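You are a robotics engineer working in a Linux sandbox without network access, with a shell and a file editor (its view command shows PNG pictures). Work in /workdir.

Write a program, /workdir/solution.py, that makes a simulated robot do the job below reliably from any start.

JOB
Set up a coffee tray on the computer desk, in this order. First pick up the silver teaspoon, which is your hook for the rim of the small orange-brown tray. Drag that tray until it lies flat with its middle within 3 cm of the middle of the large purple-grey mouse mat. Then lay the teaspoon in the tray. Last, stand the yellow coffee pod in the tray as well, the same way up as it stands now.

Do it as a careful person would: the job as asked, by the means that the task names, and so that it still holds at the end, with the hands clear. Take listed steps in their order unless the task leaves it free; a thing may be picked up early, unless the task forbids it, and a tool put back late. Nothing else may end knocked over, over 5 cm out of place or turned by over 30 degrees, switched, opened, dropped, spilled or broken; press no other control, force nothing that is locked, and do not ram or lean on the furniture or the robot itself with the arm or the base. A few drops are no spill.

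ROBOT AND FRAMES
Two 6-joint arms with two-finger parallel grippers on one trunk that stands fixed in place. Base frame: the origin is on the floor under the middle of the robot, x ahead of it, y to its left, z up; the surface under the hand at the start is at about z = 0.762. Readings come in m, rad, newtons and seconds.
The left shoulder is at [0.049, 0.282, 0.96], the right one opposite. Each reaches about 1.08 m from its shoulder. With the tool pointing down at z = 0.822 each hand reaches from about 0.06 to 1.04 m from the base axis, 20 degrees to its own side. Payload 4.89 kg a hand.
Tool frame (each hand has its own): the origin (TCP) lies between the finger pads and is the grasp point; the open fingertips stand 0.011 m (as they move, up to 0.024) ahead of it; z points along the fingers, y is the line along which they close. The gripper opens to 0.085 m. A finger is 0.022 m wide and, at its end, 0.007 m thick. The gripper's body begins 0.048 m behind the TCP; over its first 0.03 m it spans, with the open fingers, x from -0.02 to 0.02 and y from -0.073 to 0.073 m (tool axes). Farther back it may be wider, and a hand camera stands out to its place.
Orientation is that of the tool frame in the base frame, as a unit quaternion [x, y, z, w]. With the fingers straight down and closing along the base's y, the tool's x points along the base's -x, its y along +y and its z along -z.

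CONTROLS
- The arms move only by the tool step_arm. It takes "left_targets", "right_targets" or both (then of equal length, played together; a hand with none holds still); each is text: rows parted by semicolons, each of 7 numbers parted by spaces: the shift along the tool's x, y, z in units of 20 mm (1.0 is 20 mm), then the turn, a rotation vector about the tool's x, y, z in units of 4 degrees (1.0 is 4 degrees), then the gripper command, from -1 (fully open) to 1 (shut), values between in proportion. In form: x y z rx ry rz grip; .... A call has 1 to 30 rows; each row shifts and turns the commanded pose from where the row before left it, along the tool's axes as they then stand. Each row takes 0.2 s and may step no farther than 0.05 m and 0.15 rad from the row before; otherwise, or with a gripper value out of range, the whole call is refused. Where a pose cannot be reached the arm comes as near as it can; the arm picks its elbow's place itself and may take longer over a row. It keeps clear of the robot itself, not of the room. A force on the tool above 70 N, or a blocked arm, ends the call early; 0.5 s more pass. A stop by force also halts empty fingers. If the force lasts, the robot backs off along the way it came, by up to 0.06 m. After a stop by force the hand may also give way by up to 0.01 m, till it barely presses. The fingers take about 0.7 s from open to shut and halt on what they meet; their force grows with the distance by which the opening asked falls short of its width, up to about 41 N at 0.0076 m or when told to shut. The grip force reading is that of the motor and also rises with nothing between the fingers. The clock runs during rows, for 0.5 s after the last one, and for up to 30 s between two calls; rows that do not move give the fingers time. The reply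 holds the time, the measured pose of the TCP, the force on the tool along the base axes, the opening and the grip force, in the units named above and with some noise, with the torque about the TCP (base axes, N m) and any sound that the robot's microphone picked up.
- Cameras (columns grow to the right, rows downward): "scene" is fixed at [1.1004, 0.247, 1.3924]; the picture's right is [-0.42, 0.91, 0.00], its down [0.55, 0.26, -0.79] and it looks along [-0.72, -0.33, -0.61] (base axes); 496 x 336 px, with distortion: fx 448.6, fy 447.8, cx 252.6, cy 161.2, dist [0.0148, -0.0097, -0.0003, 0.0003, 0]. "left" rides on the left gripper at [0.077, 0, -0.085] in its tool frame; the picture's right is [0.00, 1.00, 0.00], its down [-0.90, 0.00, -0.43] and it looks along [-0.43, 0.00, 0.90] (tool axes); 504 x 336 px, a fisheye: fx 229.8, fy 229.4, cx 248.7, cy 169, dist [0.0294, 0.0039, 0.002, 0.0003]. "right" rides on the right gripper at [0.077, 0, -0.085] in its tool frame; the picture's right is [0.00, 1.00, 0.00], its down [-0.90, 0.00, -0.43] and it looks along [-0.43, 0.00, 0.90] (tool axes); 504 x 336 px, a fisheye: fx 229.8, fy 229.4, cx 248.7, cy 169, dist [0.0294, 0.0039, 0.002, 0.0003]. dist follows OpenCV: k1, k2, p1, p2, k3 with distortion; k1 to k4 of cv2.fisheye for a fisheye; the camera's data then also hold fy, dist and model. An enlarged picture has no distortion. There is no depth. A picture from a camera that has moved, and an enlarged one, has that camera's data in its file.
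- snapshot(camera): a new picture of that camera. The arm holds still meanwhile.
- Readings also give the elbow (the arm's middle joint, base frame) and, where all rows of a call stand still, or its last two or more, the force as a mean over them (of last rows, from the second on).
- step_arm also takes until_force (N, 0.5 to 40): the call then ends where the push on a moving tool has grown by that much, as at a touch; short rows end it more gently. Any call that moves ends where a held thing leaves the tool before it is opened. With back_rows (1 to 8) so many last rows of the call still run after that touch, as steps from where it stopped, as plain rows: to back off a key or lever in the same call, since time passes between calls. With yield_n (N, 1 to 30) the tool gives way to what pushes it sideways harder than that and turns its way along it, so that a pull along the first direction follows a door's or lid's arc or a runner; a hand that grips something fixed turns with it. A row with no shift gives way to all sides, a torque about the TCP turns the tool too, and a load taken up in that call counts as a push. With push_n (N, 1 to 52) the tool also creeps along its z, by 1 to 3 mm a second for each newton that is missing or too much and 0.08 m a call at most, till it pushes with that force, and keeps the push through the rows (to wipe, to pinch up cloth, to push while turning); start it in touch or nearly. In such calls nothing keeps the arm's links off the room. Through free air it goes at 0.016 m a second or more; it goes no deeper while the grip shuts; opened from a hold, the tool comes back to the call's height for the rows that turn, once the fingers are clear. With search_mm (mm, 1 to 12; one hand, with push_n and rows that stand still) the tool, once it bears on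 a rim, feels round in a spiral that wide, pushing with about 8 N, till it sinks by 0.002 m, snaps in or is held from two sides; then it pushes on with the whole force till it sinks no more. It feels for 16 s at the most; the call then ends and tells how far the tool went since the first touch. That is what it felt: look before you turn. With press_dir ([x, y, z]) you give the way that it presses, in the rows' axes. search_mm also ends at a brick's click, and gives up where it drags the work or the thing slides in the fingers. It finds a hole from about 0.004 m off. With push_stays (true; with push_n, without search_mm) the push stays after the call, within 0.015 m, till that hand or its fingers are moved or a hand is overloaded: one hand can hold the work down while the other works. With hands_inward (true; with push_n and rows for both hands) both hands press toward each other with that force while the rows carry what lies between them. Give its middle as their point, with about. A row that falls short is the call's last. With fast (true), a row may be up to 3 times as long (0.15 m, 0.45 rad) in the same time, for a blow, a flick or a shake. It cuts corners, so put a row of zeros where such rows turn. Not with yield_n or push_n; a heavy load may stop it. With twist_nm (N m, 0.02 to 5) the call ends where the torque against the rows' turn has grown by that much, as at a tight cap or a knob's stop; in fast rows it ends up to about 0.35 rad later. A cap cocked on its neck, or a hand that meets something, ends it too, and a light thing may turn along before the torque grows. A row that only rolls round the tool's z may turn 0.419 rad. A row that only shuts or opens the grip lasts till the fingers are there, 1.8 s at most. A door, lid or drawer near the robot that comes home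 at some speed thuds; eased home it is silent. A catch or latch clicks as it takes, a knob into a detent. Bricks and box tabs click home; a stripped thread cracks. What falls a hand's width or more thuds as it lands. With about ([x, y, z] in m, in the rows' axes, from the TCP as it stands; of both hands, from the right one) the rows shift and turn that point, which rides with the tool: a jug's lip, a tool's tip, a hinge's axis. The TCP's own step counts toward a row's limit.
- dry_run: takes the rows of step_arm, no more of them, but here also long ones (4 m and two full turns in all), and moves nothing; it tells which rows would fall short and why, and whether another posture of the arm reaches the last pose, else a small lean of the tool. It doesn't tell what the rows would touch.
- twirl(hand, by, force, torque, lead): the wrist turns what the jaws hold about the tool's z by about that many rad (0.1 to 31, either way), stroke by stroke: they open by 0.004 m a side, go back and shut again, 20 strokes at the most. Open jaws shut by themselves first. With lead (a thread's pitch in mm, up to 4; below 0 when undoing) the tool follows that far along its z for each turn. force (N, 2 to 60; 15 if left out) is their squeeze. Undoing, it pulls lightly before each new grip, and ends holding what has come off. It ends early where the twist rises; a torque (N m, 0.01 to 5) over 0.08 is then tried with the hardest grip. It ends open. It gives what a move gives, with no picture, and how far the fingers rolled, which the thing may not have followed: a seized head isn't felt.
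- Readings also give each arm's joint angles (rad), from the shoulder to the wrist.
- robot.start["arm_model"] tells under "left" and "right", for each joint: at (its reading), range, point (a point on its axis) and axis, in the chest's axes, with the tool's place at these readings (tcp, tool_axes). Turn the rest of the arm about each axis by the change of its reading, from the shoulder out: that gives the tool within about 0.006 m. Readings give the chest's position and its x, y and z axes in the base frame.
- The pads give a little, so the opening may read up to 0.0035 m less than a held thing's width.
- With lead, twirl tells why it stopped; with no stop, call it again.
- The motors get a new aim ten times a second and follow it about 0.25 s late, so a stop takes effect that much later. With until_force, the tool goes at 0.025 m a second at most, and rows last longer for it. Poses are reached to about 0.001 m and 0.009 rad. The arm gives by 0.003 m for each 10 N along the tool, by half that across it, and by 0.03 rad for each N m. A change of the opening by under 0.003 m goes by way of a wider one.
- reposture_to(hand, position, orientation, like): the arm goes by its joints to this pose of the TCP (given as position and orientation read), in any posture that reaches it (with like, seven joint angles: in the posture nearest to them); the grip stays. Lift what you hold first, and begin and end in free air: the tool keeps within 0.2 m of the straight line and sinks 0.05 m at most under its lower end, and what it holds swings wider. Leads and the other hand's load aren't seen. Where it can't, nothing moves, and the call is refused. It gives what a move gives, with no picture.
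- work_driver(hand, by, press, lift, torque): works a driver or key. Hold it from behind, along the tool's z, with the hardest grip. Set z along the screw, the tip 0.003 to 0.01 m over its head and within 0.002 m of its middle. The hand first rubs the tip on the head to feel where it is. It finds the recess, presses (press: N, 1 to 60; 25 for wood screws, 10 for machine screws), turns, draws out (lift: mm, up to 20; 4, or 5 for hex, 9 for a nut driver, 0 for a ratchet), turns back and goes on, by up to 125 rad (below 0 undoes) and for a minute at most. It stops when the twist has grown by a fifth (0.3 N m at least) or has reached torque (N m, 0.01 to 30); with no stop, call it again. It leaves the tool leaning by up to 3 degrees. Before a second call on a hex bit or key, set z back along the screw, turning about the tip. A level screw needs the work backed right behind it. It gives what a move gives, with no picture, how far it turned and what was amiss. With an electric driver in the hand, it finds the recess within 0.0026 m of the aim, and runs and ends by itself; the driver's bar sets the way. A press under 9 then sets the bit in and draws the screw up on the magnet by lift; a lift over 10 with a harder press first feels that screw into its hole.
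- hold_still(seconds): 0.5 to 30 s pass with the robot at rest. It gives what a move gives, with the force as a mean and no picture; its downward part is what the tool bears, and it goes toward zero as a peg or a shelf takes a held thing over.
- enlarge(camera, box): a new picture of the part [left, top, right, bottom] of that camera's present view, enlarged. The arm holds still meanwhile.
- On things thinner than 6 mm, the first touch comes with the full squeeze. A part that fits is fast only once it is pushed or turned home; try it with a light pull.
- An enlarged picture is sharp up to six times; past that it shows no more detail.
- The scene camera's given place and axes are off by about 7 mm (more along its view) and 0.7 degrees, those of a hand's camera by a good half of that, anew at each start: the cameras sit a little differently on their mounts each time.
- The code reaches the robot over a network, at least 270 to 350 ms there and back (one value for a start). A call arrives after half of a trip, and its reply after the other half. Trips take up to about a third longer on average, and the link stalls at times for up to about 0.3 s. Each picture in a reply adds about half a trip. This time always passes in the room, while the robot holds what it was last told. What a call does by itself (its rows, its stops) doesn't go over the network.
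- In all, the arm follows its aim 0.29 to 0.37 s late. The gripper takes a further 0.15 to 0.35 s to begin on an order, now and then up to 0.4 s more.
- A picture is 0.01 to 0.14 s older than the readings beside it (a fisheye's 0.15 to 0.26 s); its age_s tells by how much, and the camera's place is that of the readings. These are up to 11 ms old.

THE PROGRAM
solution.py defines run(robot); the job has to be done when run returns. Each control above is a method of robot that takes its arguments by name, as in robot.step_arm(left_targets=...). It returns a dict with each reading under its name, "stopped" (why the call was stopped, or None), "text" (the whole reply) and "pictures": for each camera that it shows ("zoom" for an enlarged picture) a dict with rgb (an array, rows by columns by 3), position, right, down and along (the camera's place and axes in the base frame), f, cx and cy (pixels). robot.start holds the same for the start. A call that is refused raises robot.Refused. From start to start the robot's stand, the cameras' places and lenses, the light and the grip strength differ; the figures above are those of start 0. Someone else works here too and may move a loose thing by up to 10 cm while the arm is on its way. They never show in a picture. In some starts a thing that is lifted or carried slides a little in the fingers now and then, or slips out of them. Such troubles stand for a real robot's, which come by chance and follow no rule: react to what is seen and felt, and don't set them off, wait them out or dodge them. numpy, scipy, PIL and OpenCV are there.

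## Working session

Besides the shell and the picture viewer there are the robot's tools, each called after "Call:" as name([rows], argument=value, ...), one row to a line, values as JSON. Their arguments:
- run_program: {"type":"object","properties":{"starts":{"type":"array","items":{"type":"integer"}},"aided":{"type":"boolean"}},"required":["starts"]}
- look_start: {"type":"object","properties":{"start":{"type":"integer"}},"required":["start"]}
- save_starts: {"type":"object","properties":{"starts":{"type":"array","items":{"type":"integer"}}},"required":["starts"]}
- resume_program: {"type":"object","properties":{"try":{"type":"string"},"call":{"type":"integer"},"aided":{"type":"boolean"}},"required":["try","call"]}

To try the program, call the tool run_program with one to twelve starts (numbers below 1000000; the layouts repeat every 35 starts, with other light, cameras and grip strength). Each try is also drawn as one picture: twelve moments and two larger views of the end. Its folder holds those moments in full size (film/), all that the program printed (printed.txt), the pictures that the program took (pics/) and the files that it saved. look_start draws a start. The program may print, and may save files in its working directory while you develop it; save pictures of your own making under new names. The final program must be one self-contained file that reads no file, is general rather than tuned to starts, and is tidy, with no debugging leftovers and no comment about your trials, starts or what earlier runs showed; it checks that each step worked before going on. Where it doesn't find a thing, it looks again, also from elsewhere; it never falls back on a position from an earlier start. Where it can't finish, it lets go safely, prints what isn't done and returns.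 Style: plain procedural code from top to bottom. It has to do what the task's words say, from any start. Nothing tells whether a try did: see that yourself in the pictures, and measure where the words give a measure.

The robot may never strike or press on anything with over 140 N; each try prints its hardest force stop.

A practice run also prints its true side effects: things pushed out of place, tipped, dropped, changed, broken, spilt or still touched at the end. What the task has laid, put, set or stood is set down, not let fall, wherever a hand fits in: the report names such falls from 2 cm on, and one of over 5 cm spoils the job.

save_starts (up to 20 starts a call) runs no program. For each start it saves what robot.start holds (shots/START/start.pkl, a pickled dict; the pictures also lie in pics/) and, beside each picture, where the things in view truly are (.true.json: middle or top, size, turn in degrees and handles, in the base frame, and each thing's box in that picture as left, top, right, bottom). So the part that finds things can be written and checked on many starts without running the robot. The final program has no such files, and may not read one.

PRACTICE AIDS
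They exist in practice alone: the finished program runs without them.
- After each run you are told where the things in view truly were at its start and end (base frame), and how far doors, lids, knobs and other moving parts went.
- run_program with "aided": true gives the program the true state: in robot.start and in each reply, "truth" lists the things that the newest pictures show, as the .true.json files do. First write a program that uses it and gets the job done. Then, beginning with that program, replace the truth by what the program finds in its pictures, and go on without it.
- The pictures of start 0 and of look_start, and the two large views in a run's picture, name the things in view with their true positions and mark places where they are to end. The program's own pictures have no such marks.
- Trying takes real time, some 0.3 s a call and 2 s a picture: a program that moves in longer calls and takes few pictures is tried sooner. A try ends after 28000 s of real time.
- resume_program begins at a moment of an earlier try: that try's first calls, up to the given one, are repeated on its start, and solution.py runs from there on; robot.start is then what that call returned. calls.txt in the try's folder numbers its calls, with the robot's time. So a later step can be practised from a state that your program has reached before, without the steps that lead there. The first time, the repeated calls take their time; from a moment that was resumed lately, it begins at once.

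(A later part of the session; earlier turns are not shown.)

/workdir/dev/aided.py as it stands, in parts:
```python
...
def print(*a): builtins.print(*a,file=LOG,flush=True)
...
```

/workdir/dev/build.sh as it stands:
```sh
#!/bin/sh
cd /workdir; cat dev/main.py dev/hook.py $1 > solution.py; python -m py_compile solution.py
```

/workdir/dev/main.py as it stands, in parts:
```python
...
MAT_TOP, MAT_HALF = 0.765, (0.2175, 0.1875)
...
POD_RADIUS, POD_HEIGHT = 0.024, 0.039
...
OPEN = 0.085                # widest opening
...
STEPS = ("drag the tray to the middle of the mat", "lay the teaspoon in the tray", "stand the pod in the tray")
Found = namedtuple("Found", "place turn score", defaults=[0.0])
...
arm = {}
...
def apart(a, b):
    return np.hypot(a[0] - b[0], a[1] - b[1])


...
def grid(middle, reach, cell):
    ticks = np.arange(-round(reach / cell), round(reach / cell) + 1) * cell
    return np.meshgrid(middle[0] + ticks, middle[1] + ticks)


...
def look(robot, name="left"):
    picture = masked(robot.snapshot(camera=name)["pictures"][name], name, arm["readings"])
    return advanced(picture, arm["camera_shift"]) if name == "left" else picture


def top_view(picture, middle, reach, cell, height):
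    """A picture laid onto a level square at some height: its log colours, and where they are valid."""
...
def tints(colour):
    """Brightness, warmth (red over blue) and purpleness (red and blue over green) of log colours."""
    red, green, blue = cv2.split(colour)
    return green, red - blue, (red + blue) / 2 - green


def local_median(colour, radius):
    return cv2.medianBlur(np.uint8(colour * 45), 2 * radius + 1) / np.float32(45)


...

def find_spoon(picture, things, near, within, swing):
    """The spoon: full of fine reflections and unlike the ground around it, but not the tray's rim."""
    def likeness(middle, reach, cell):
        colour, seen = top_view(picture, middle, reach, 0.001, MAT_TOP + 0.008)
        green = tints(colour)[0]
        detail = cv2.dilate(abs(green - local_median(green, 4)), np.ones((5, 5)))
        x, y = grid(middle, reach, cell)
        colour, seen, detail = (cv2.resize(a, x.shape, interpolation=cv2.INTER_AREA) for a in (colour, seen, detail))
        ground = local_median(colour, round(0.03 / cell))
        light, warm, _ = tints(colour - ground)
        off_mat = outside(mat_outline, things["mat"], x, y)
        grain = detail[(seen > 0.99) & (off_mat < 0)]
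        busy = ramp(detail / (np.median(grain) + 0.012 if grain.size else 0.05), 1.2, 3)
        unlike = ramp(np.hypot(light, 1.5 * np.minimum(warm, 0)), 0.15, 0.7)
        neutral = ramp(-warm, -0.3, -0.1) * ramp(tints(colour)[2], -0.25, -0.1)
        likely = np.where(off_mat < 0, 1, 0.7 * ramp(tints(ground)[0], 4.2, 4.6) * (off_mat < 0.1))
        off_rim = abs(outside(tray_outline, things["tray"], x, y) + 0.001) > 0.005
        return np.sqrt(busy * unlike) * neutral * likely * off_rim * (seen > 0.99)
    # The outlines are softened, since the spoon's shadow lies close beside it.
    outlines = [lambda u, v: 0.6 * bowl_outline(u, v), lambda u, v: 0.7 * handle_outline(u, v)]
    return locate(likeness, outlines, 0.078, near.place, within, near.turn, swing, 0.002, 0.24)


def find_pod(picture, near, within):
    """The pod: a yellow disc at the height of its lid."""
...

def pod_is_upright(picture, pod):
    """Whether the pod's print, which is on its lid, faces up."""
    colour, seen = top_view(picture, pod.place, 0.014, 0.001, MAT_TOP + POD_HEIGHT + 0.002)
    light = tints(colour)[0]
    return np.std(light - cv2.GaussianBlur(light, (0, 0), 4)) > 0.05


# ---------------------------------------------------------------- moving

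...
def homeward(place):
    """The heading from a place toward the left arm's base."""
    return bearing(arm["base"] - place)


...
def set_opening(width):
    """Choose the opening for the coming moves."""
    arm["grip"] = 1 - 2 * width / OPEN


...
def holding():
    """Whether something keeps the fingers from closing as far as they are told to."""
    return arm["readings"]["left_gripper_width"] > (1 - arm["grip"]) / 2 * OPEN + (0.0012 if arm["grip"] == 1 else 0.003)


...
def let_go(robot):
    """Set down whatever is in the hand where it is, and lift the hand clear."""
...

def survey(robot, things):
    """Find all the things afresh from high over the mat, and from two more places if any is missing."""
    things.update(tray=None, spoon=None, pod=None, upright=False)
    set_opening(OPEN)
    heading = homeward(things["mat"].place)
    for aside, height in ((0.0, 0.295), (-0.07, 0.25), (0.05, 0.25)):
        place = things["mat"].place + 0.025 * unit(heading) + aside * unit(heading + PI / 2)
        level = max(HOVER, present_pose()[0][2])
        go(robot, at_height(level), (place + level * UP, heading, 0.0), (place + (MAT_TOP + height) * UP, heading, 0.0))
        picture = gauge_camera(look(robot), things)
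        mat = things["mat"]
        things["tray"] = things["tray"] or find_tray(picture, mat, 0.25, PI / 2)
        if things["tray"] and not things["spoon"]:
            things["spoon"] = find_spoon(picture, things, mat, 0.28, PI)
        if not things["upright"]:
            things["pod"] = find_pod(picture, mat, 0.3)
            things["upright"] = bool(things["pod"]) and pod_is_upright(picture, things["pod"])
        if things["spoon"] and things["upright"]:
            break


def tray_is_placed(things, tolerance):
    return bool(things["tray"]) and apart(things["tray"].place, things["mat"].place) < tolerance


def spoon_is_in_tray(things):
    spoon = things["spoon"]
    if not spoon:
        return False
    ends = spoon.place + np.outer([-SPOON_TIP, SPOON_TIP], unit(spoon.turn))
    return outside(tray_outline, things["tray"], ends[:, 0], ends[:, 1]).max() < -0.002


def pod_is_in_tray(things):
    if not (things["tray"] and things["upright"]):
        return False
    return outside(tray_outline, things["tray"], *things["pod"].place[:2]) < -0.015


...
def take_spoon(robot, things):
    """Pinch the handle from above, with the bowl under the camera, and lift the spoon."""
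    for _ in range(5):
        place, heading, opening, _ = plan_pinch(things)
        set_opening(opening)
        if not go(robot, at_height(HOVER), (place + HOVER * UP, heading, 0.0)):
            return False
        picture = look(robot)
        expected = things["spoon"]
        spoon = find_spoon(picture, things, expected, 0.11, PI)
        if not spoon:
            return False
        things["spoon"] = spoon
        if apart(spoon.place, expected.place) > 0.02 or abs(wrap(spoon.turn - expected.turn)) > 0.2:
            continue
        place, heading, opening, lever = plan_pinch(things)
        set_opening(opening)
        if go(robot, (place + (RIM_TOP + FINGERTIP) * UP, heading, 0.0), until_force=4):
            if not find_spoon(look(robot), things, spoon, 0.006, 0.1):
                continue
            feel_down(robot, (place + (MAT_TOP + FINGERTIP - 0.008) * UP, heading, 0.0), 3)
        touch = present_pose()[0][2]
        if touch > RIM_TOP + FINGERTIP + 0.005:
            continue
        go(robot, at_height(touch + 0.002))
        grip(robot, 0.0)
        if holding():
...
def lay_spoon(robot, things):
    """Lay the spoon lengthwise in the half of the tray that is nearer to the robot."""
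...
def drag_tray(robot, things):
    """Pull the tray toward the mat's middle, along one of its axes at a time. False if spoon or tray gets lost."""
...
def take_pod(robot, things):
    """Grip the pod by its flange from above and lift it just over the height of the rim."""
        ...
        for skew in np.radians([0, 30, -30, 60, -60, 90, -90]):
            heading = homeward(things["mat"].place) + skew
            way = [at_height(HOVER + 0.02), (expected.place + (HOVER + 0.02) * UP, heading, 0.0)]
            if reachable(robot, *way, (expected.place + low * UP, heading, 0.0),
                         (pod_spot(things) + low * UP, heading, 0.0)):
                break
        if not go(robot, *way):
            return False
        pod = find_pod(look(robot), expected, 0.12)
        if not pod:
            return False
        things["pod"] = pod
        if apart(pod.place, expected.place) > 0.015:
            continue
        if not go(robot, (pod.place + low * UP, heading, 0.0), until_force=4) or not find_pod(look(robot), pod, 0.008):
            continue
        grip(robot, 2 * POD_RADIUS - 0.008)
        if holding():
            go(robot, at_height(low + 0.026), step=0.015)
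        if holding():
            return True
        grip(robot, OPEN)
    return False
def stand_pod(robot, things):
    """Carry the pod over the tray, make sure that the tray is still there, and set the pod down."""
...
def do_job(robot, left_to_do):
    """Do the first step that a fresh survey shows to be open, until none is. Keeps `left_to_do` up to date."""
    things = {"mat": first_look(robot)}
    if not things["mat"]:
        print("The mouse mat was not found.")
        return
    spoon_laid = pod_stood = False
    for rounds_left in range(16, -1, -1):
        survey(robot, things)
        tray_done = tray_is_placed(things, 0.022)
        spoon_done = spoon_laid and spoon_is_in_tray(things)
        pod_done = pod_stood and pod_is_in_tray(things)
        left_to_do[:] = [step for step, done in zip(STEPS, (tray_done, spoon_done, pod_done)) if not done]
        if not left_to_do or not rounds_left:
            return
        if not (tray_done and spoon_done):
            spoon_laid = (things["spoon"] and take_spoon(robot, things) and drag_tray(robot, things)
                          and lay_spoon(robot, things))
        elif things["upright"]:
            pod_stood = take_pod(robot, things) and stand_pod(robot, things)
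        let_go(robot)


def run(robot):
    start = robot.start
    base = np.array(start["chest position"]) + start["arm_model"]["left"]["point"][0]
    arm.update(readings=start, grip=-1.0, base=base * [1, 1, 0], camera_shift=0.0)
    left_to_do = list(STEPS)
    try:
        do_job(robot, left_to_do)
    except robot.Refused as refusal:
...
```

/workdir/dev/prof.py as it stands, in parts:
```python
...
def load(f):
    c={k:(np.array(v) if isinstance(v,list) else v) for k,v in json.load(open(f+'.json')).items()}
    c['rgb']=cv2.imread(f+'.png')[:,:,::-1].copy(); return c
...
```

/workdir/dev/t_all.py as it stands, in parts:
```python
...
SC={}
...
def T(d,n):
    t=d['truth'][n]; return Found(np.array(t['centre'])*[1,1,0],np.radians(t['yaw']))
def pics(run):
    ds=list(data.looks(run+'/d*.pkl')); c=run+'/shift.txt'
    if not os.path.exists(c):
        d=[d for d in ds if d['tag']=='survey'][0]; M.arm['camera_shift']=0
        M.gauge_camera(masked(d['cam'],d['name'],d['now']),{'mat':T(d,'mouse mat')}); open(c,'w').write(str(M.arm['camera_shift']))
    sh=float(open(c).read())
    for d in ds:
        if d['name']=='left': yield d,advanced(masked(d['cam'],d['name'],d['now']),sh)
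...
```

```bash
cd /workdir && cp dev/main.py dev/main_v13.py && python - <<'E'
s=open('dev/main.py').read()
s=s.replace("local_median(green, 4)","local_median(green, 5)")
s=s.replace("else 0.05), 1.2, 3)","else 0.05), 0.9, 2.6)")
s=s.replace("def find_spoon(picture, things, near, within, swing):","def find_spoon(picture, things, near, within, swing, least=0.2):")
s=s.replace("swing, 0.002, 0.24)","swing, 0.002, least)")
s=s.replace("find_spoon(look(robot), things, spoon, 0.006, 0.1)","find_spoon(look(robot), things, spoon, 0.006, 0.1, least=0.12)")
open('dev/main.py','w').write(s)
E
diff dev/main_v13.py dev/main.py; cat dev/hook.py; cat dev/t_all.py; cat dev/data.py; ls runs; ls runs/013_start11 runs/013_start14
```

```text
247c247
< def find_spoon(picture, things, near, within, swing):
---
> def find_spoon(picture, things, near, within, swing, least=0.2):
252c252
<         detail = cv2.dilate(abs(green - local_median(green, 4)), np.ones((5, 5)))
---
>         detail = cv2.dilate(abs(green - local_median(green, 5)), np.ones((5, 5)))
259c259
<         busy = ramp(detail / (np.median(grain) + 0.012 if grain.size else 0.05), 1.2, 3)
---
>         busy = ramp(detail / (np.median(grain) + 0.012 if grain.size else 0.05), 0.9, 2.6)
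267c267
<     return locate(likeness, outlines, 0.078, near.place, within, near.turn, swing, 0.002, 0.24)
---
>     return locate(likeness, outlines, 0.078, near.place, within, near.turn, swing, 0.002, least)
524c524
<             if not find_spoon(look(robot), things, spoon, 0.006, 0.1):
---
>             if not find_spoon(look(robot), things, spoon, 0.006, 0.1, least=0.12):


# ================= development logging (not part of the final program) =================
import pickle as _pk, sys as _sys
_LOG=open('log.txt','w'); _D={'T':{},'n':0,'last':{}}
def _log(*a): print(*a,file=_LOG,flush=True)
_NAMES={'teaspoon':'spoon','pod tray':'tray','mouse mat':'mat','coffee pod':'pod'}
def _caller():
    f=_sys._getframe(2)
    while f.f_code.co_name in ('look','go','grip','feel_down','tray_was_moved','go_to_lookout','reachable','step_arm','snapshot','dry_run','locate','w','<listcomp>','fit_mat'): f=f.f_back
    return f.f_code.co_name
def _truth(r):
    for t in r.get('truth') or []:
        if t['name'] in _NAMES:
            k=t['name']; _D['T'][k]=t; o=_D['last'].get(k)
            if o is None or np.linalg.norm(np.subtract(t['centre'],o['centre']))>0.003 or abs(t['yaw']-o['yaw'])>2 or abs(t['tilt']-o['tilt'])>2:
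                _D['last'][k]=t; extra=''
                if k=='teaspoon' and arm['grip']==1:
                    p=np.array(arm['readings']['left_position']); R=Rotation.from_quat(arm['readings']['left_orientation']).as_matrix()
                    c=R.T@(t['centre']-p); h=R.T@(t['handles'][0]-p) if t.get('handles') else c
                    extra='in hand c %s handle %s'%(np.round(c*1000),np.round(h*1000))
                _log('      TRUE',_NAMES[k],t['centre'],t['yaw'],t['tilt'],extra)
class _Proxy:
    def __init__(s,r): s.r=r; s.start=r.start; s.Refused=r.Refused
    def step_arm(s,**k):
        r=s.r.step_arm(**k); old=arm['readings']; arm['readings']=r; p,h,t=present_pose()
        extra=[l for l in r['text'].split('\n') if not l.startswith(('left_','right','chest','clock','left joint'))]
        _log('%s %.0fs'%(_caller(),r['clock']),np.round(p,3),'h%.0f t%.0f'%(np.degrees(h),np.degrees(t)),'F',r['left_force'],'w%.4f'%r['left_gripper_width'],r['left_gripper_force'],str(extra)[:160] if extra else '')
        return r
    def dry_run(s,**k):
        r=s.r.dry_run(**k)
        if 'every row' not in r['text']: _log('   dry no:',r['text'][:110].replace('\n',' '))
        return r
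    def snapshot(s,**k):
        r=s.r.snapshot(**k); _truth(r); tag=_caller()
        now={a:v for a,v in arm['readings'].items() if a not in('pictures','truth','text','arm_model')}
        _pk.dump({'cam':r['pictures'][k['camera']],'truth':dict(_D['T']),'seen':[t['name'] for t in r.get('truth') or []],'now':now,'tag':tag,'name':k['camera']},open('d%02d_%s.pkl'%(_D['n'],tag),'wb')); _D['n']+=1
        return r
_match=match
def match(*a):
    r=_match(*a); _D['score']=r.score; _D['found']=r; return r
def _wrapf(fn,name,per):
    def w(*a):
        r=fn(*a); f=_D['found']; t=_D['T'].get(name); e=''
        if t: e='err %s %.1f'%(np.round((f.place[:2]-t['centre'][:2])*1000),(np.degrees(f.turn)-t['yaw']+per/2)%per-per/2)
        _log('   d%02d'%(_D['n']-1),_NAMES[name],'OK' if r else 'NONE',np.round(f.place[:2],3),'%.0f s %.2f'%(np.degrees(f.turn),_D['score']),e)
        return r
    return w
_gc=gauge_camera
def gauge_camera(p,things):
    r=_gc(p,things); f=things['mat']; t=_D['T'].get('mouse mat')
    _log('   d%02d'%(_D['n']-1),'mat OK',np.round(f.place[:2],3),'%.0f s %.2f'%(np.degrees(f.turn),f.score),'err %s 0'%np.round((f.place[:2]-t['centre'][:2])*1000) if t else '','shift %.3f'%arm['camera_shift']); return r
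find_tray=_wrapf(find_tray,'pod tray',180); find_spoon=_wrapf(find_spoon,'teaspoon',360); find_pod=_wrapf(find_pod,'coffee pod',0.01)
_hp=plan_pull
def plan_pull(robot,things):
    r=_hp(robot,things); _log('   PULL',r and np.round(np.degrees(r)),'sag %.1f lever %.3f'%(np.degrees(arm['sag']),arm['lever'])); return r
_run=run
def run(robot):
    arm['grip']=-1; _truth(robot.start); _run(_Proxy(robot))
"""re-run all finders on labelled run pictures with the gauged camera"""
import sys,pickle,cv2,numpy as np,time,glob,os
sys.path.insert(0,'dev')
import main as M, data
from main import *
from multiprocessing import Pool
cv2.setNumThreads(1)
SC={}
_m=M.match
def mm(*a):
    r=_m(*a); SC['f']=r; return r
M.match=mm
def T(d,n):
    t=d['truth'][n]; return Found(np.array(t['centre'])*[1,1,0],np.radians(t['yaw']))
def pics(run):
    ds=list(data.looks(run+'/d*.pkl')); c=run+'/shift.txt'
    if not os.path.exists(c):
        d=[d for d in ds if d['tag']=='survey'][0]; M.arm['camera_shift']=0
        M.gauge_camera(masked(d['cam'],d['name'],d['now']),{'mat':T(d,'mouse mat')}); open(c,'w').write(str(M.arm['camera_shift']))
    sh=float(open(c).read())
    for d in ds:
        if d['name']=='left': yield d,advanced(masked(d['cam'],d['name'],d['now']),sh)
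def one(run):
    R=[]; what=sys.argv[1]
    for d,pic in pics(run):
        tag=d['tag']; mat=T(d,'mouse mat'); th={'mat':mat,'tray':T(d,'pod tray')}
        def rec(kind,true,per):
            f=SC['f']; e=turned(*(f.place-true.place)[:2],true.turn)
            R.append((kind,d['file'][5:-4],np.hypot(*e)*1000,e[0]*1000,e[1]*1000,(np.degrees(f.turn-true.turn)+per/2)%per-per/2,f.score))
        off=np.array([0.013,-0.02,0])
        if 't' in what:
            if tag=='survey': M.find_tray(pic,mat,0.25,PI/2); rec('tray-survey',th['tray'],180)
            elif tag in('drag_tray','stand_pod') and 'pod tray' in d['seen']: M.find_tray(pic,Found(th['tray'].place+off,th['tray'].turn+0.1),0.12,0.7); rec('tray-low',th['tray'],180)
        if 's' in what and 'teaspoon' in d['seen']:
            sp=T(d,'teaspoon')
            if tag=='survey': M.find_spoon(pic,th,mat,0.28,PI); rec('spoon-survey',sp,360)
            elif tag=='take_spoon': M.find_spoon(pic,th,Found(sp.place+off/3,sp.turn),0.11,PI); rec('spoon-hover' if d['now']['left_position'][2]>0.83 else 'spoon-low',sp,360)
        if 'p' in what and 'coffee pod' in d['seen']:
            p=T(d,'coffee pod')
            if tag=='survey': M.find_pod(pic,mat,0.3); rec('pod-survey',p,1e-3)
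            elif tag=='take_pod': M.find_pod(pic,Found(p.place+off/3,0),0.12); rec('pod-hover' if d['now']['left_position'][2]>0.83 else 'pod-low',p,1e-3)
    return R
if __name__=='__main__':
    runs=sorted(sum((glob.glob('runs/%s*'%a) for a in sys.argv[2:]),[]))
    with Pool() as p: R=sum(p.map(one,runs),[])
    for k in sorted({r[0] for r in R}):
        Q=[r for r in R if r[0]==k]; A=np.array([r[2:] for r in Q])
        print(k,len(Q),'err med %.1f p90 %.1f max %.1f | mean along %.1f across rms %.1f | turn max %.1f | score min %.2f p10 %.2f med %.2f'%(np.median(A[:,0]),np.percentile(A[:,0],90),A[:,0].max(),A[:,1].mean(),np.sqrt((A[:,2]**2).mean()),abs(A[:,3]).max(),A[:,4].min(),np.percentile(A[:,4],10),np.median(A[:,4])))
        for i in list(np.argsort(-A[:,0])[:3])+list(np.argsort(A[:,4])[:3]): print('     ',Q[i][1],np.round(A[i],2))
import pickle, json, glob, numpy as np
NAMES=('teaspoon','pod tray','mouse mat','coffee pod')
def shots():
    for i in sorted(int(d.split('/')[1]) for d in glob.glob('shots/*')):
        s=pickle.load(open(f'shots/{i}/start.pkl','rb')); T={}
        for c in ['scene','left','right']:
            for t in json.load(open(f'shots/{i}/pics/000_{c}.true.json'))['things']:
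                if t['name'] in NAMES: T[t['name']]=t
        yield i,s,T
def looks(pat='runs/00[67]*/d*.pkl'):
    for f in sorted(glob.glob(pat)):
        d=pickle.load(open(f,'rb')); d['file']=f; yield d
003_start1
004_start1
005_start1
006_start1
007_start0
007_start2
007_start3
007_start4
007_start5
007_start7
008_start0
009_start0
010_start0
010_start1
010_start5
011_start10
011_start12
011_start15
011_start3
011_start4
011_start6
011_start7
011_start8
012_start11
012_start13
012_start14
012_start15
012_start16
012_start17
012_start18
012_start19
012_start20
012_start9
013_start11
013_start14
runs/013_start11:
calls.txt
d00_survey.pkl
d01_take_spoon.pkl
d02_take_spoon.pkl
d03_drag_tray.pkl
d04_drag_tray.pkl
d05_drag_tray.pkl
d06_drag_tray.pkl
d07_survey.pkl
d08_take_pod.pkl
d09_take_pod.pkl
d100_take_pod.pkl
d101_take_pod.pkl
d102_take_pod.pkl
d103_take_pod.pkl
d104_survey.pkl
d105_take_pod.pkl
d106_take_pod.pkl
d107_take_pod.pkl
d108_take_pod.pkl
d109_take_pod.pkl
d10_survey.pkl
d110_take_pod.pkl
d111_take_pod.pkl
d112_take_pod.pkl
d113_take_pod.pkl
d114_take_pod.pkl
d115_survey.pkl
d116_take_pod.pkl
d117_take_pod.pkl
d118_take_pod.pkl
d119_take_pod.pkl
d11_take_pod.pkl
d120_take_pod.pkl
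d121_take_pod.pkl
d122_take_pod.pkl
d123_take_pod.pkl
d124_take_pod.pkl
d125_take_pod.pkl
d126_survey.pkl
d127_take_pod.pkl
d128_take_pod.pkl
d129_take_pod.pkl
d12_take_pod.pkl
d130_take_pod.pkl
d131_take_pod.pkl
d132_take_pod.pkl
d133_take_pod.pkl
d134_take_pod.pkl
d135_take_pod.pkl
d136_take_pod.pkl
d137_survey.pkl
d138_take_spoon.pkl
d139_take_spoon.pkl
d13_survey.pkl
d140_drag_tray.pkl
d141_drag_tray.pkl
d142_survey.pkl
d14_take_pod.pkl
d15_take_pod.pkl
d16_survey.pkl
d17_take_pod.pkl
d18_take_pod.pkl
d19_take_pod.pkl
d20_take_pod.pkl
d21_take_pod.pkl
d22_take_pod.pkl
d23_take_pod.pkl
d24_take_pod.pkl
d25_take_pod.pkl
d26_take_pod.pkl
d27_survey.pkl
d28_take_pod.pkl
d29_take_pod.pkl
d30_take_pod.pkl
d31_take_pod.pkl
d32_take_pod.pkl
d33_take_pod.pkl
d34_take_pod.pkl
d35_take_pod.pkl
d36_take_pod.pkl
d37_take_pod.pkl
d38_survey.pkl
d39_take_pod.pkl
d40_take_pod.pkl
d41_take_pod.pkl
d42_take_pod.pkl
d43_take_pod.pkl
d44_take_pod.pkl
d45_take_pod.pkl
d46_take_pod.pkl
d47_take_pod.pkl
d48_take_pod.pkl
d49_survey.pkl
d50_take_pod.pkl
d51_take_pod.pkl
d52_take_pod.pkl
d53_take_pod.pkl
d54_take_pod.pkl
d55_take_pod.pkl
d56_take_pod.pkl
d57_take_pod.pkl
d58_take_pod.pkl
d59_take_pod.pkl
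d60_survey.pkl
d61_take_pod.pkl
d62_take_pod.pkl
d63_take_pod.pkl
d64_take_pod.pkl
d65_take_pod.pkl
d66_take_pod.pkl
d67_take_pod.pkl
d68_take_pod.pkl
d69_take_pod.pkl
d70_take_pod.pkl
d71_survey.pkl
d72_take_pod.pkl
d73_take_pod.pkl
d74_take_pod.pkl
d75_take_pod.pkl
d76_take_pod.pkl
d77_take_pod.pkl
d78_take_pod.pkl
d79_take_pod.pkl
d80_take_pod.pkl
d81_take_pod.pkl
d82_survey.pkl
d83_take_pod.pkl
d84_take_pod.pkl
d85_take_pod.pkl
d86_take_pod.pkl
d87_take_pod.pkl
d88_take_pod.pkl
d89_take_pod.pkl
d90_take_pod.pkl
d91_take_pod.pkl
d92_take_pod.pkl
d93_survey.pkl
d94_take_pod.pkl
d95_take_pod.pkl
d96_take_pod.pkl
d97_take_pod.pkl
d98_take_pod.pkl
d99_take_pod.pkl
film
film.png
log.txt
pics
printed.txt
shift.txt
solution.py

runs/013_start14:
calls.txt
d00_survey.pkl
d01_take_spoon.pkl
d02_take_spoon.pkl
d03_take_spoon.pkl
d04_take_spoon.pkl
d05_take_spoon.pkl
d06_take_spoon.pkl
d07_take_spoon.pkl
d08_take_spoon.pkl
d09_take_spoon.pkl
d100_take_pod.pkl
d101_take_pod.pkl
d102_take_pod.pkl
d103_take_pod.pkl
d104_take_pod.pkl
d105_take_pod.pkl
d106_take_pod.pkl
d107_survey.pkl
d108_take_pod.pkl
d109_take_pod.pkl
d10_survey.pkl
d110_take_pod.pkl
d111_take_pod.pkl
d112_take_pod.pkl
d113_take_pod.pkl
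d114_take_pod.pkl
d115_take_pod.pkl
d116_take_pod.pkl
d117_take_pod.pkl
d118_survey.pkl
d119_take_pod.pkl
d11_take_spoon.pkl
d120_take_pod.pkl
d121_take_pod.pkl
d122_take_pod.pkl
d123_take_pod.pkl
d124_take_pod.pkl
d125_take_pod.pkl
d126_take_pod.pkl
d127_take_pod.pkl
d128_take_pod.pkl
d129_survey.pkl
d12_take_spoon.pkl
d130_take_pod.pkl
d131_take_pod.pkl
d132_take_pod.pkl
d133_take_pod.pkl
d134_take_pod.pkl
d135_take_pod.pkl
d136_take_pod.pkl
d137_take_pod.pkl
d138_take_pod.pkl
d139_take_pod.pkl
d13_take_spoon.pkl
d140_survey.pkl
d141_take_pod.pkl
d142_take_pod.pkl
d143_take_pod.pkl
d144_take_pod.pkl
d145_take_pod.pkl
d146_take_pod.pkl
d147_take_pod.pkl
d148_take_pod.pkl
d149_take_pod.pkl
d14_take_spoon.pkl
d150_take_pod.pkl
d151_survey.pkl
d15_drag_tray.pkl
d16_drag_tray.pkl
d17_drag_tray.pkl
d18_drag_tray.pkl
d19_survey.pkl
d20_take_pod.pkl
d21_take_pod.pkl
d22_survey.pkl
d23_take_pod.pkl
d24_take_pod.pkl
d25_survey.pkl
d26_take_pod.pkl
d27_take_pod.pkl
d28_survey.pkl
d29_take_pod.pkl
d30_take_pod.pkl
d31_take_pod.pkl
d32_take_pod.pkl
d33_take_pod.pkl
d34_take_pod.pkl
d35_take_pod.pkl
d36_take_pod.pkl
d37_take_pod.pkl
d38_take_pod.pkl
d39_survey.pkl
d40_take_pod.pkl
d41_take_pod.pkl
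d42_take_pod.pkl
d43_take_pod.pkl
d44_take_pod.pkl
d45_take_pod.pkl
d46_take_pod.pkl
d47_take_pod.pkl
d48_take_pod.pkl
d49_take_pod.pkl
d50_survey.pkl
d51_take_pod.pkl
d52_take_pod.pkl
d53_take_pod.pkl
d54_take_pod.pkl
d55_take_pod.pkl
d56_take_pod.pkl
d57_take_pod.pkl
d58_take_pod.pkl
d59_take_pod.pkl
d60_take_pod.pkl
d61_survey.pkl
d62_take_pod.pkl
d63_take_pod.pkl
d64_take_pod.pkl
d65_take_pod.pkl
d66_take_pod.pkl
d67_take_pod.pkl
d68_take_pod.pkl
d69_take_pod.pkl
d70_take_pod.pkl
d71_take_pod.pkl
d72_survey.pkl
d73_take_pod.pkl
d74_take_pod.pkl
d75_take_pod.pkl
d76_take_pod.pkl
d77_take_pod.pkl
d78_take_pod.pkl
d79_take_pod.pkl
d80_take_pod.pkl
d81_take_pod.pkl
d82_take_pod.pkl
d83_survey.pkl
d84_survey.pkl
d85_survey.pkl
d86_take_pod.pkl
d87_take_pod.pkl
d88_take_pod.pkl
d89_take_pod.pkl
d90_take_pod.pkl
d91_take_pod.pkl
d92_take_pod.pkl
d93_take_pod.pkl
d94_take_pod.pkl
d95_take_pod.pkl
d96_survey.pkl
d97_take_pod.pkl
d98_take_pod.pkl
d99_take_pod.pkl
film
film.png
log.txt
pics
printed.txt
shift.txt
solution.py
```

```bash
cd /workdir && sed -i 's/def w(\*a):/def w(*a,**kw):/; s/r=fn(\*a); f=/r=fn(*a,**kw); f=/' dev/hook.py && time python dev/t_all.py s 010 011 012; cat > dev/t_up.py <<'E'
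import sys,pickle,cv2,numpy as np,glob,os
sys.path.insert(0,'dev')
import main as M
from main import *
from t_all import pics,T
from multiprocessing import Pool
def one(run):
    R=[]
    for d,pic in pics(run):
        n=int(os.path.basename(d['file'])[1:].split('_')[0])
        if '013' in run and n>(31 if '14' in run[-2:] else 19) and n not in (49,82,83,84,85,86,137,142): continue
        if d['tag'] not in('survey','take_pod') or 'coffee pod' not in d['seen']: continue
        if d['tag']=='take_pod' and d['now']['left_position'][2]<0.83: continue
        t=d['truth']['coffee pod']; p=T(d,'coffee pod')
        import t_all
        M.find_pod(pic,Found(p.place,0),0.04); f=t_all.SC['f']
        col,seen=top_view(pic,f.place,0.04,0.0005,MAT_TOP+POD_HEIGHT+0.002)
        R.append(dict(file=d['file'],tag=d['tag'],tilt=t['tilt'],f=f,col=col,seen=seen,pic=pic,t=t,truth=d['truth'],now=d['now']))
    return R
if __name__=='__main__':
    runs=sorted(glob.glob('runs/01[0-3]*'))
    with Pool() as p: R=sum(p.map(one,runs),[])
    pickle.dump(R,open('dev/pods.pkl','wb'))
    for tag in('survey','take_pod'):
        Q=[r for r in R if r['tag']==tag]; ims=[]
        for r in Q:
            im=np.uint8(np.clip(np.exp(r['col'])-8,0,255))[::-1]; im=cv2.resize(im,(112,112),interpolation=cv2.INTER_AREA).copy()
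            cv2.putText(im,'%d %.2f'%(r['tilt'],r['f'].score),(2,11),0,0.38,(255,0,0) if r['tilt']>10 else (255,255,255),1)
            cv2.putText(im,r['file'][6:8]+'/'+r['file'].split('start')[1][:6],(2,108),0,0.33,(255,255,255),1); ims.append(im)
        while len(ims)%13: ims.append(ims[0]*0)
        cv2.imwrite('dev/pod_%s.png'%tag,np.vstack([np.hstack(ims[i:i+13]) for i in range(0,len(ims),13)])[...,::-1])
        print(tag,len(Q))
E
python dev/t_up.py
```

```text
spoon-hover 72 err med 4.5 p90 12.7 max 114.1 | mean along 4.0 across rms 13.2 | turn max 95.0 | score min 0.08 p10 0.33 med 0.61
      012_start15/d70_take_spoon [ 1.1413e+02  1.0663e+02 -4.0690e+01 -2.5300e+00  8.0000e-02]
      012_start15/d72_take_spoon [ 66.75  37.46 -55.25  95.02   0.18]
      012_start15/d66_take_spoon [ 63.69  39.65 -49.84  82.68   0.22]
      012_start15/d70_take_spoon [ 1.1413e+02  1.0663e+02 -4.0690e+01 -2.5300e+00  8.0000e-02]
      012_start15/d72_take_spoon [ 66.75  37.46 -55.25  95.02   0.18]
      012_start15/d68_take_spoon [ 37.14  10.21 -35.71  48.01   0.2 ]
spoon-low 44 err med 4.2 p90 6.9 max 116.9 | mean along 1.9 across rms 3.0 | turn max 63.3 | score min 0.26 p10 0.35 med 0.52
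      010_start0/d02_take_spoon [116.89 116.83  -3.44  63.29   0.29]
      012_start20/d02_take_spoon [ 34.46 -33.9    6.15   4.52   0.32]
      012_start15/d99_take_spoon [ 9.91  9.67 -2.18 -1.35  0.44]
      012_start13/d02_take_spoon [4.07 1.12 3.91 1.   0.26]
      010_start0/d02_take_spoon [116.89 116.83  -3.44  63.29   0.29]
      012_start9/d02_take_spoon [0.47 0.2  0.43 1.   0.3 ]
spoon-survey 89 err med 5.4 p90 11.0 max 62.6 | mean along 1.4 across rms 6.3 | turn max 96.1 | score min 0.32 p10 0.41 med 0.51
      012_start20/d06_survey [ 62.63  42.32  46.16 -96.12   0.48]
      012_start18/d00_survey [14.56 14.    4.   -5.15  0.41]
      011_start15/d00_survey [13.42 12.73 -4.24 -4.56  0.44]
      012_start15/d69_survey [11.    8.78  6.62  8.1   0.32]
      012_start15/d73_survey [12.04 10.19  6.42  8.69  0.34]
      012_start15/d65_survey [11.    8.78  6.62  8.69  0.34]
survey 107
take_pod 37
real	1m50.168s
user	3m18.372s
sys	0m1.555s
```

View /workdir/dev/pod_survey.png

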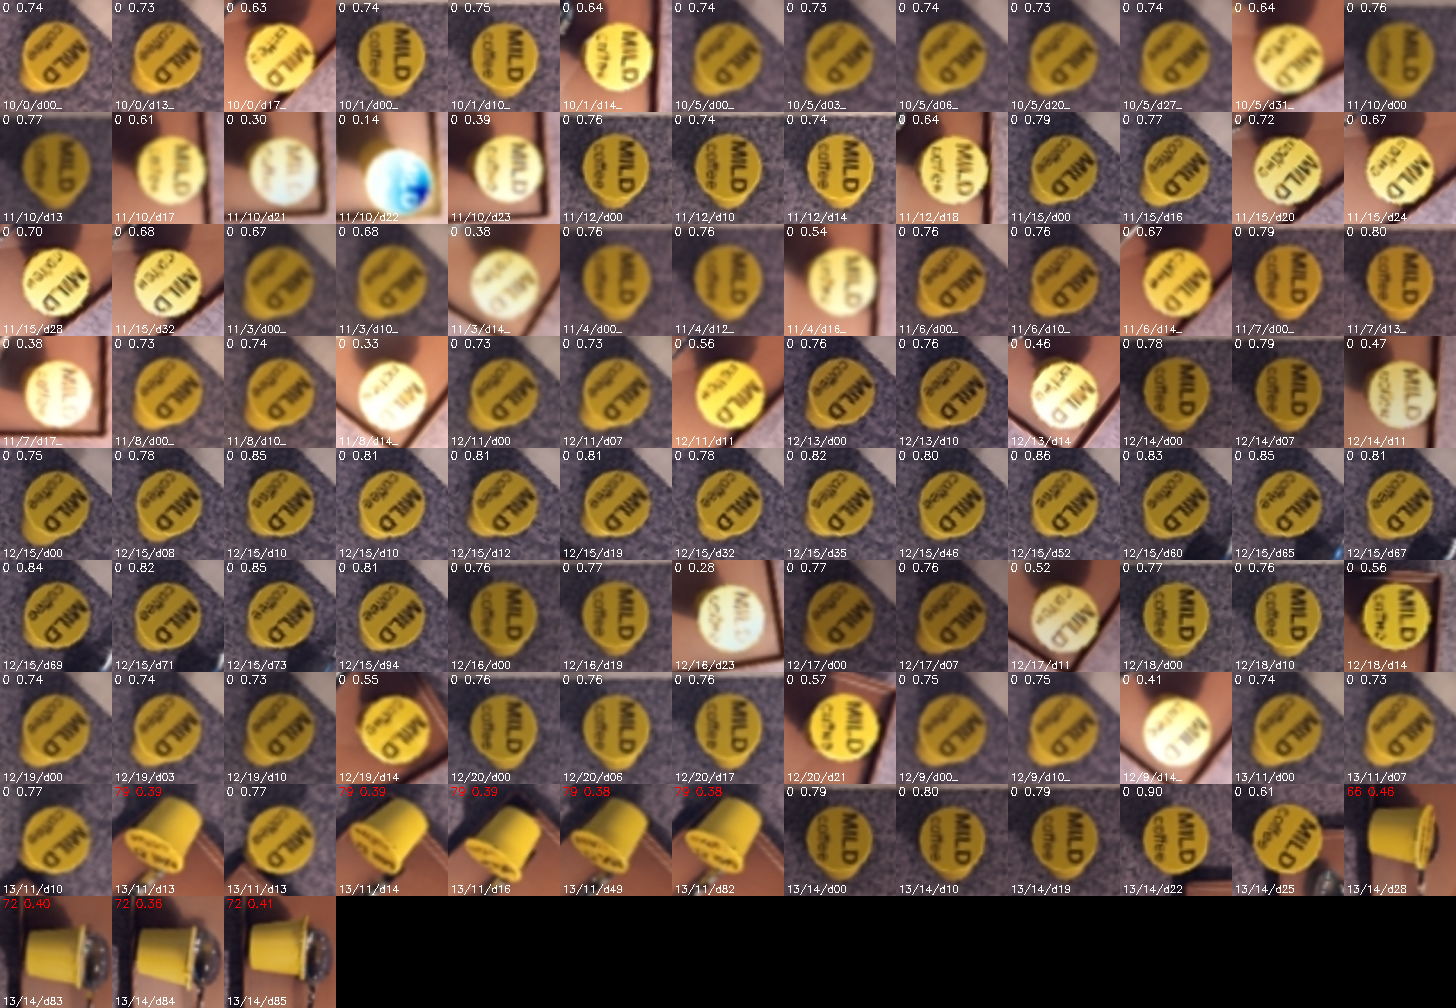

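View /workdir/dev/pod_take_pod.png

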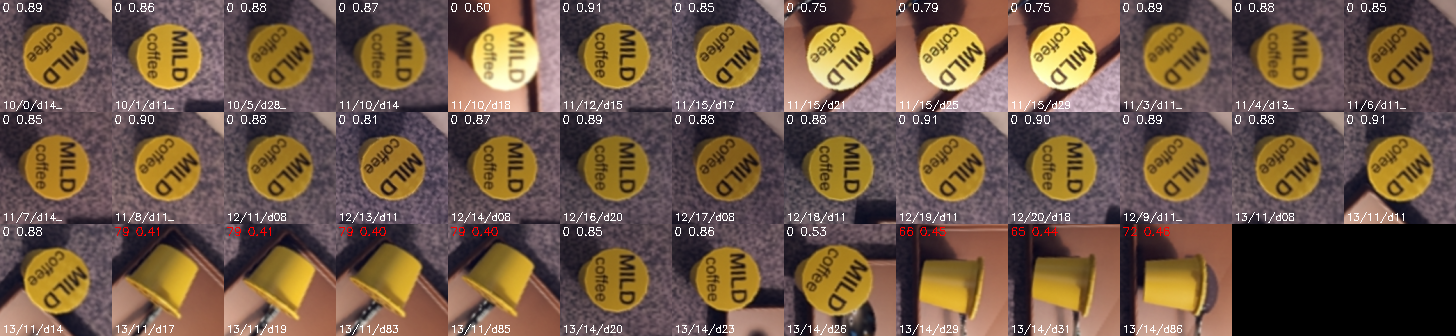

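```bash
cd /workdir && cat > dev/t_up2.py <<'E'
import sys,pickle,cv2,numpy as np
sys.path.insert(0,'dev')
from main import *
R=pickle.load(open('dev/pods.pkl','rb'))
R=[r for r in R if not ('013_start11/d13' in r['file'] and r['tilt']>10) and r['f'].score>0.25]
def feats(r):
    colour,seen=top_view(r['pic'],r['f'].place,0.03,0.001,MAT_TOP+POD_HEIGHT+0.002)
    x,y=grid((0,0),0.03,0.001); rr=np.hypot(x,y); F={}
    for ch,light in (('g',colour[...,1]),('r',colour[...,0])):
      for rad in (0.012,0.016):
        m=np.float32(rr<rad+0.003)
        for sg in (2,3):
            hp=light-cv2.GaussianBlur(light*m,(0,0),sg)/(cv2.GaussianBlur(m,(0,0),sg)+1e-6)
            F[ch+'med%g_%g'%(rad,sg)]=np.median(abs(hp[rr<rad]))
        for k in (9,13):
            bh=cv2.morphologyEx(light,cv2.MORPH_BLACKHAT,np.ones((k,k)))
            F[ch+'bh%g_%g'%(rad,k)]=np.median(bh[rr<rad]); F[ch+'bhm%g_%g'%(rad,k)]=np.mean(bh[rr<rad])
            F[ch+'bhq%g_%g'%(rad,k)]=min(np.mean(bh[(rr<rad)&(a*x>0)&(b*y>0)]) for a in(1,-1) for b in (1,-1))
    return F
FF=[feats(r) for r in R]; up=np.array([r['tilt']<10 for r in R])
for k in FF[0]:
    v=np.array([f[k] for f in FF]); print('%-16s'%k,'up',np.round(np.sort(v[up])[[0,1,2,3,5,10,60]],3),'tipped',np.round(np.sort(v[~up])[::-1][[0,1,2,6]],3),'ratio %.1f'%(v[up].min()/max(v[~up].max(),1e-4)))
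E
python dev/t_up2.py
```

```text
gmed0.012_2      up [0.014 0.015 0.016 0.017 0.019 0.031 0.063] tipped [0.013 0.012 0.011 0.01 ] ratio 1.1
gmed0.012_3      up [0.021 0.026 0.026 0.028 0.033 0.047 0.093] tipped [0.023 0.022 0.022 0.018] ratio 0.9
gbh0.012_9       up [0.004 0.011 0.011 0.011 0.013 0.018 0.048] tipped [0.009 0.003 0.001 0.   ] ratio 0.4
gbhm0.012_9      up [0.041 0.042 0.043 0.053 0.063 0.088 0.164] tipped [0.047 0.044 0.039 0.02 ] ratio 0.9
gbhq0.012_9      up [0.005 0.01  0.013 0.013 0.016 0.022 0.076] tipped [0.007 0.001 0.001 0.   ] ratio 0.8
gbh0.012_13      up [0.009 0.017 0.017 0.019 0.023 0.03  0.088] tipped [0.017 0.006 0.003 0.   ] ratio 0.5
gbhm0.012_13     up [0.052 0.065 0.066 0.075 0.09  0.116 0.211] tipped [0.063 0.061 0.056 0.035] ratio 0.8
gbhq0.012_13     up [0.005 0.013 0.013 0.021 0.037 0.043 0.117] tipped [0.01  0.003 0.003 0.001] ratio 0.5
gmed0.016_2      up [0.015 0.016 0.016 0.018 0.02  0.032 0.063] tipped [0.018 0.015 0.015 0.012] ratio 0.8
gmed0.016_3      up [0.022 0.025 0.027 0.032 0.033 0.051 0.093] tipped [0.033 0.032 0.029 0.022] ratio 0.7
gbh0.016_9       up [0.011 0.018 0.019 0.02  0.021 0.042 0.091] tipped [0.003 0.001 0.001 0.   ] ratio 4.1
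gbhm0.016_9      up [0.046 0.048 0.052 0.058 0.073 0.107 0.188] tipped [0.051 0.05  0.049 0.033] ratio 0.9
gbhq0.016_9      up [0.009 0.015 0.024 0.028 0.034 0.059 0.132] tipped [0.004 0.003 0.002 0.001] ratio 2.5
gbh0.016_13      up [0.015 0.025 0.031 0.034 0.038 0.057 0.157] tipped [0.008 0.003 0.003 0.002] ratio 2.0
gbhm0.016_13     up [0.061 0.069 0.071 0.083 0.096 0.14  0.233] tipped [0.068 0.066 0.059 0.051] ratio 0.9
gbhq0.016_13     up [0.009 0.033 0.034 0.037 0.04  0.082 0.154] tipped [0.005 0.003 0.003 0.001] ratio 1.8
rmed0.012_2      up [0.007 0.007 0.01  0.011 0.015 0.024 0.053] tipped [0.012 0.012 0.01  0.009] ratio 0.6
rmed0.012_3      up [0.009 0.01  0.016 0.016 0.023 0.038 0.081] tipped [0.022 0.022 0.021 0.019] ratio 0.4
rbh0.012_9       up [0.001 0.001 0.001 0.004 0.006 0.013 0.04 ] tipped [0.005 0.    0.    0.   ] ratio 0.1
rbhm0.012_9      up [0.015 0.018 0.027 0.038 0.043 0.06  0.143] tipped [0.039 0.036 0.033 0.018] ratio 0.4
rbhq0.012_9      up [0.003 0.004 0.005 0.008 0.01  0.018 0.066] tipped [0.005 0.001 0.001 0.   ] ratio 0.6
rbh0.012_13      up [0.001 0.001 0.003 0.004 0.012 0.019 0.081] tipped [0.01  0.003 0.002 0.   ] ratio 0.1
rbhm0.012_13     up [0.015 0.018 0.038 0.043 0.061 0.096 0.19 ] tipped [0.055 0.052 0.051 0.029] ratio 0.3
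rbhq0.012_13     up [0.003 0.004 0.007 0.01  0.018 0.028 0.103] tipped [0.007 0.002 0.002 0.   ] ratio 0.4
rmed0.016_2      up [0.007 0.007 0.011 0.013 0.016 0.027 0.053] tipped [0.016 0.014 0.014 0.01 ] ratio 0.4
rmed0.016_3      up [0.009 0.01  0.017 0.019 0.022 0.04  0.081] tipped [0.03  0.029 0.026 0.021] ratio 0.3
rbh0.016_9       up [0.002 0.003 0.007 0.01  0.016 0.031 0.077] tipped [0.002 0.001 0.001 0.   ] ratio 0.9
rbhm0.016_9      up [0.02  0.023 0.031 0.044 0.049 0.079 0.162] tipped [0.043 0.041 0.04  0.025] ratio 0.5
rbhq0.016_9      up [0.005 0.008 0.01  0.018 0.019 0.048 0.11 ] tipped [0.003 0.002 0.002 0.001] ratio 1.7
rbh0.016_13      up [0.002 0.003 0.009 0.011 0.021 0.048 0.145] tipped [0.004 0.003 0.003 0.001] ratio 0.4
rbhm0.016_13     up [0.02  0.023 0.043 0.053 0.068 0.11  0.208] tipped [0.06  0.057 0.057 0.047] ratio 0.3
rbhq0.016_13     up [0.005 0.01  0.016 0.019 0.024 0.065 0.137] tipped [0.004 0.003 0.002 0.001] ratio 1.2
```

```bash
cd /workdir && python - <<'E'
s=open('dev/main.py').read()
old=s[s.index('def pod_is_upright'):s.index('# ---------------------------------------------------------------- moving')]
new='''def pod_is_upright(picture, pod):
    """Whether the pod's lid faces up: dark print covers the lid, while the side and the bottom are plain."""
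    colour, _ = top_view(picture, pod.place, 0.03, 0.001, MAT_TOP + POD_HEIGHT + 0.002)
    ink = cv2.morphologyEx(tints(colour)[0], cv2.MORPH_BLACKHAT, np.ones((9, 9)))
    return np.median(ink[np.hypot(*grid((0, 0), 0.03, 0.001)) < 0.016]) > 0.007


'''
s=s.replace(old,new)
s=s.replace('''def survey(robot, things):
    """Find all the things afresh from high over the mat, and from two more places if any is missing."""
    things.update(tray=None, spoon=None, pod=None, upright=False)
    set_opening(OPEN)
    heading = homeward(things["mat"].place)
''','''def survey(robot, things, swing):
    """Find all the things afresh from high over the mat, and from two more places if any is missing."""
    things.update(tray=None, spoon=None, pod=None, upright=False)
    set_opening(OPEN)
    heading = homeward(things["mat"].place) + swing
''')
old=s[s.index('    spoon_laid = pod_stood = False'):s.index('def run(robot)')]
new='''    spoon_laid = pod_stood = False
    misses = 0
    for rounds_left in range(16, -1, -1):
        # After a round in which nothing could be picked up, the desk is viewed from another side.
        survey(robot, things, (0.0, 0.5, -0.5)[misses % 3])
        tray_done = tray_is_placed(things, 0.022)
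        spoon_done = spoon_laid and spoon_is_in_tray(things)
        pod_done = pod_stood and pod_is_in_tray(things)
        left_to_do[:] = [step for step, done in zip(STEPS, (tray_done, spoon_done, pod_done)) if not done]
        if not left_to_do or not rounds_left or misses == 5:
            return
        if not (tray_done and spoon_done):
            taken = things["spoon"] and take_spoon(robot, things)
            if taken:
                spoon_laid = drag_tray(robot, things) and lay_spoon(robot, things)
        else:
            taken = things["upright"] and take_pod(robot, things)
            if taken:
                pod_stood = stand_pod(robot, things)
        misses = 0 if taken else misses + 1
        let_go(robot)


'''
s=s.replace(old,new)
s=s.replace('''        pod = find_pod(look(robot), expected, 0.12)
        if not pod:
            return False
        things["pod"] = pod
        if apart(pod.place, expected.place) > 0.015:
            continue
''','''        picture = look(robot)
        pod = find_pod(picture, expected, 0.12)
        if not pod:
            return False
        things["pod"] = pod
        if apart(pod.place, expected.place) > 0.015:
            continue
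        if not pod_is_upright(picture, pod):
            return False
''')
s=s.replace('''    return arm["readings"]["left_gripper_width"] > (1 - arm["grip"]) / 2 * OPEN + (0.0012 if arm["grip"] == 1 else 0.003)
''','''    asked = (1 - arm["grip"]) / 2 * OPEN
    return arm["readings"]["left_gripper_width"] > asked + (0.003 if asked else 0.0012)
''')
open('dev/main.py','w').write(s)
E
awk 'length>120{print FILENAME": "FNR}' dev/main.py; python -m pyflakes dev/main.py 2>&1 | head; cp dev/main.py solution.py; python -m py_compile solution.py; python - <<'E'
import sys,pickle,numpy as np
sys.path.insert(0,'dev')
from main import *
R=pickle.load(open('dev/pods.pkl','rb'))
for r in R:
    u=pod_is_upright(r['pic'],r['f'])
    if u!=(r['tilt']<10): print(r['file'],r['tilt'],u,r['f'].score)
E
```

```text
python3.13: No module named pyflakes
runs/011_start10/d22_survey.pkl 0 False 0.14201048016548157
```

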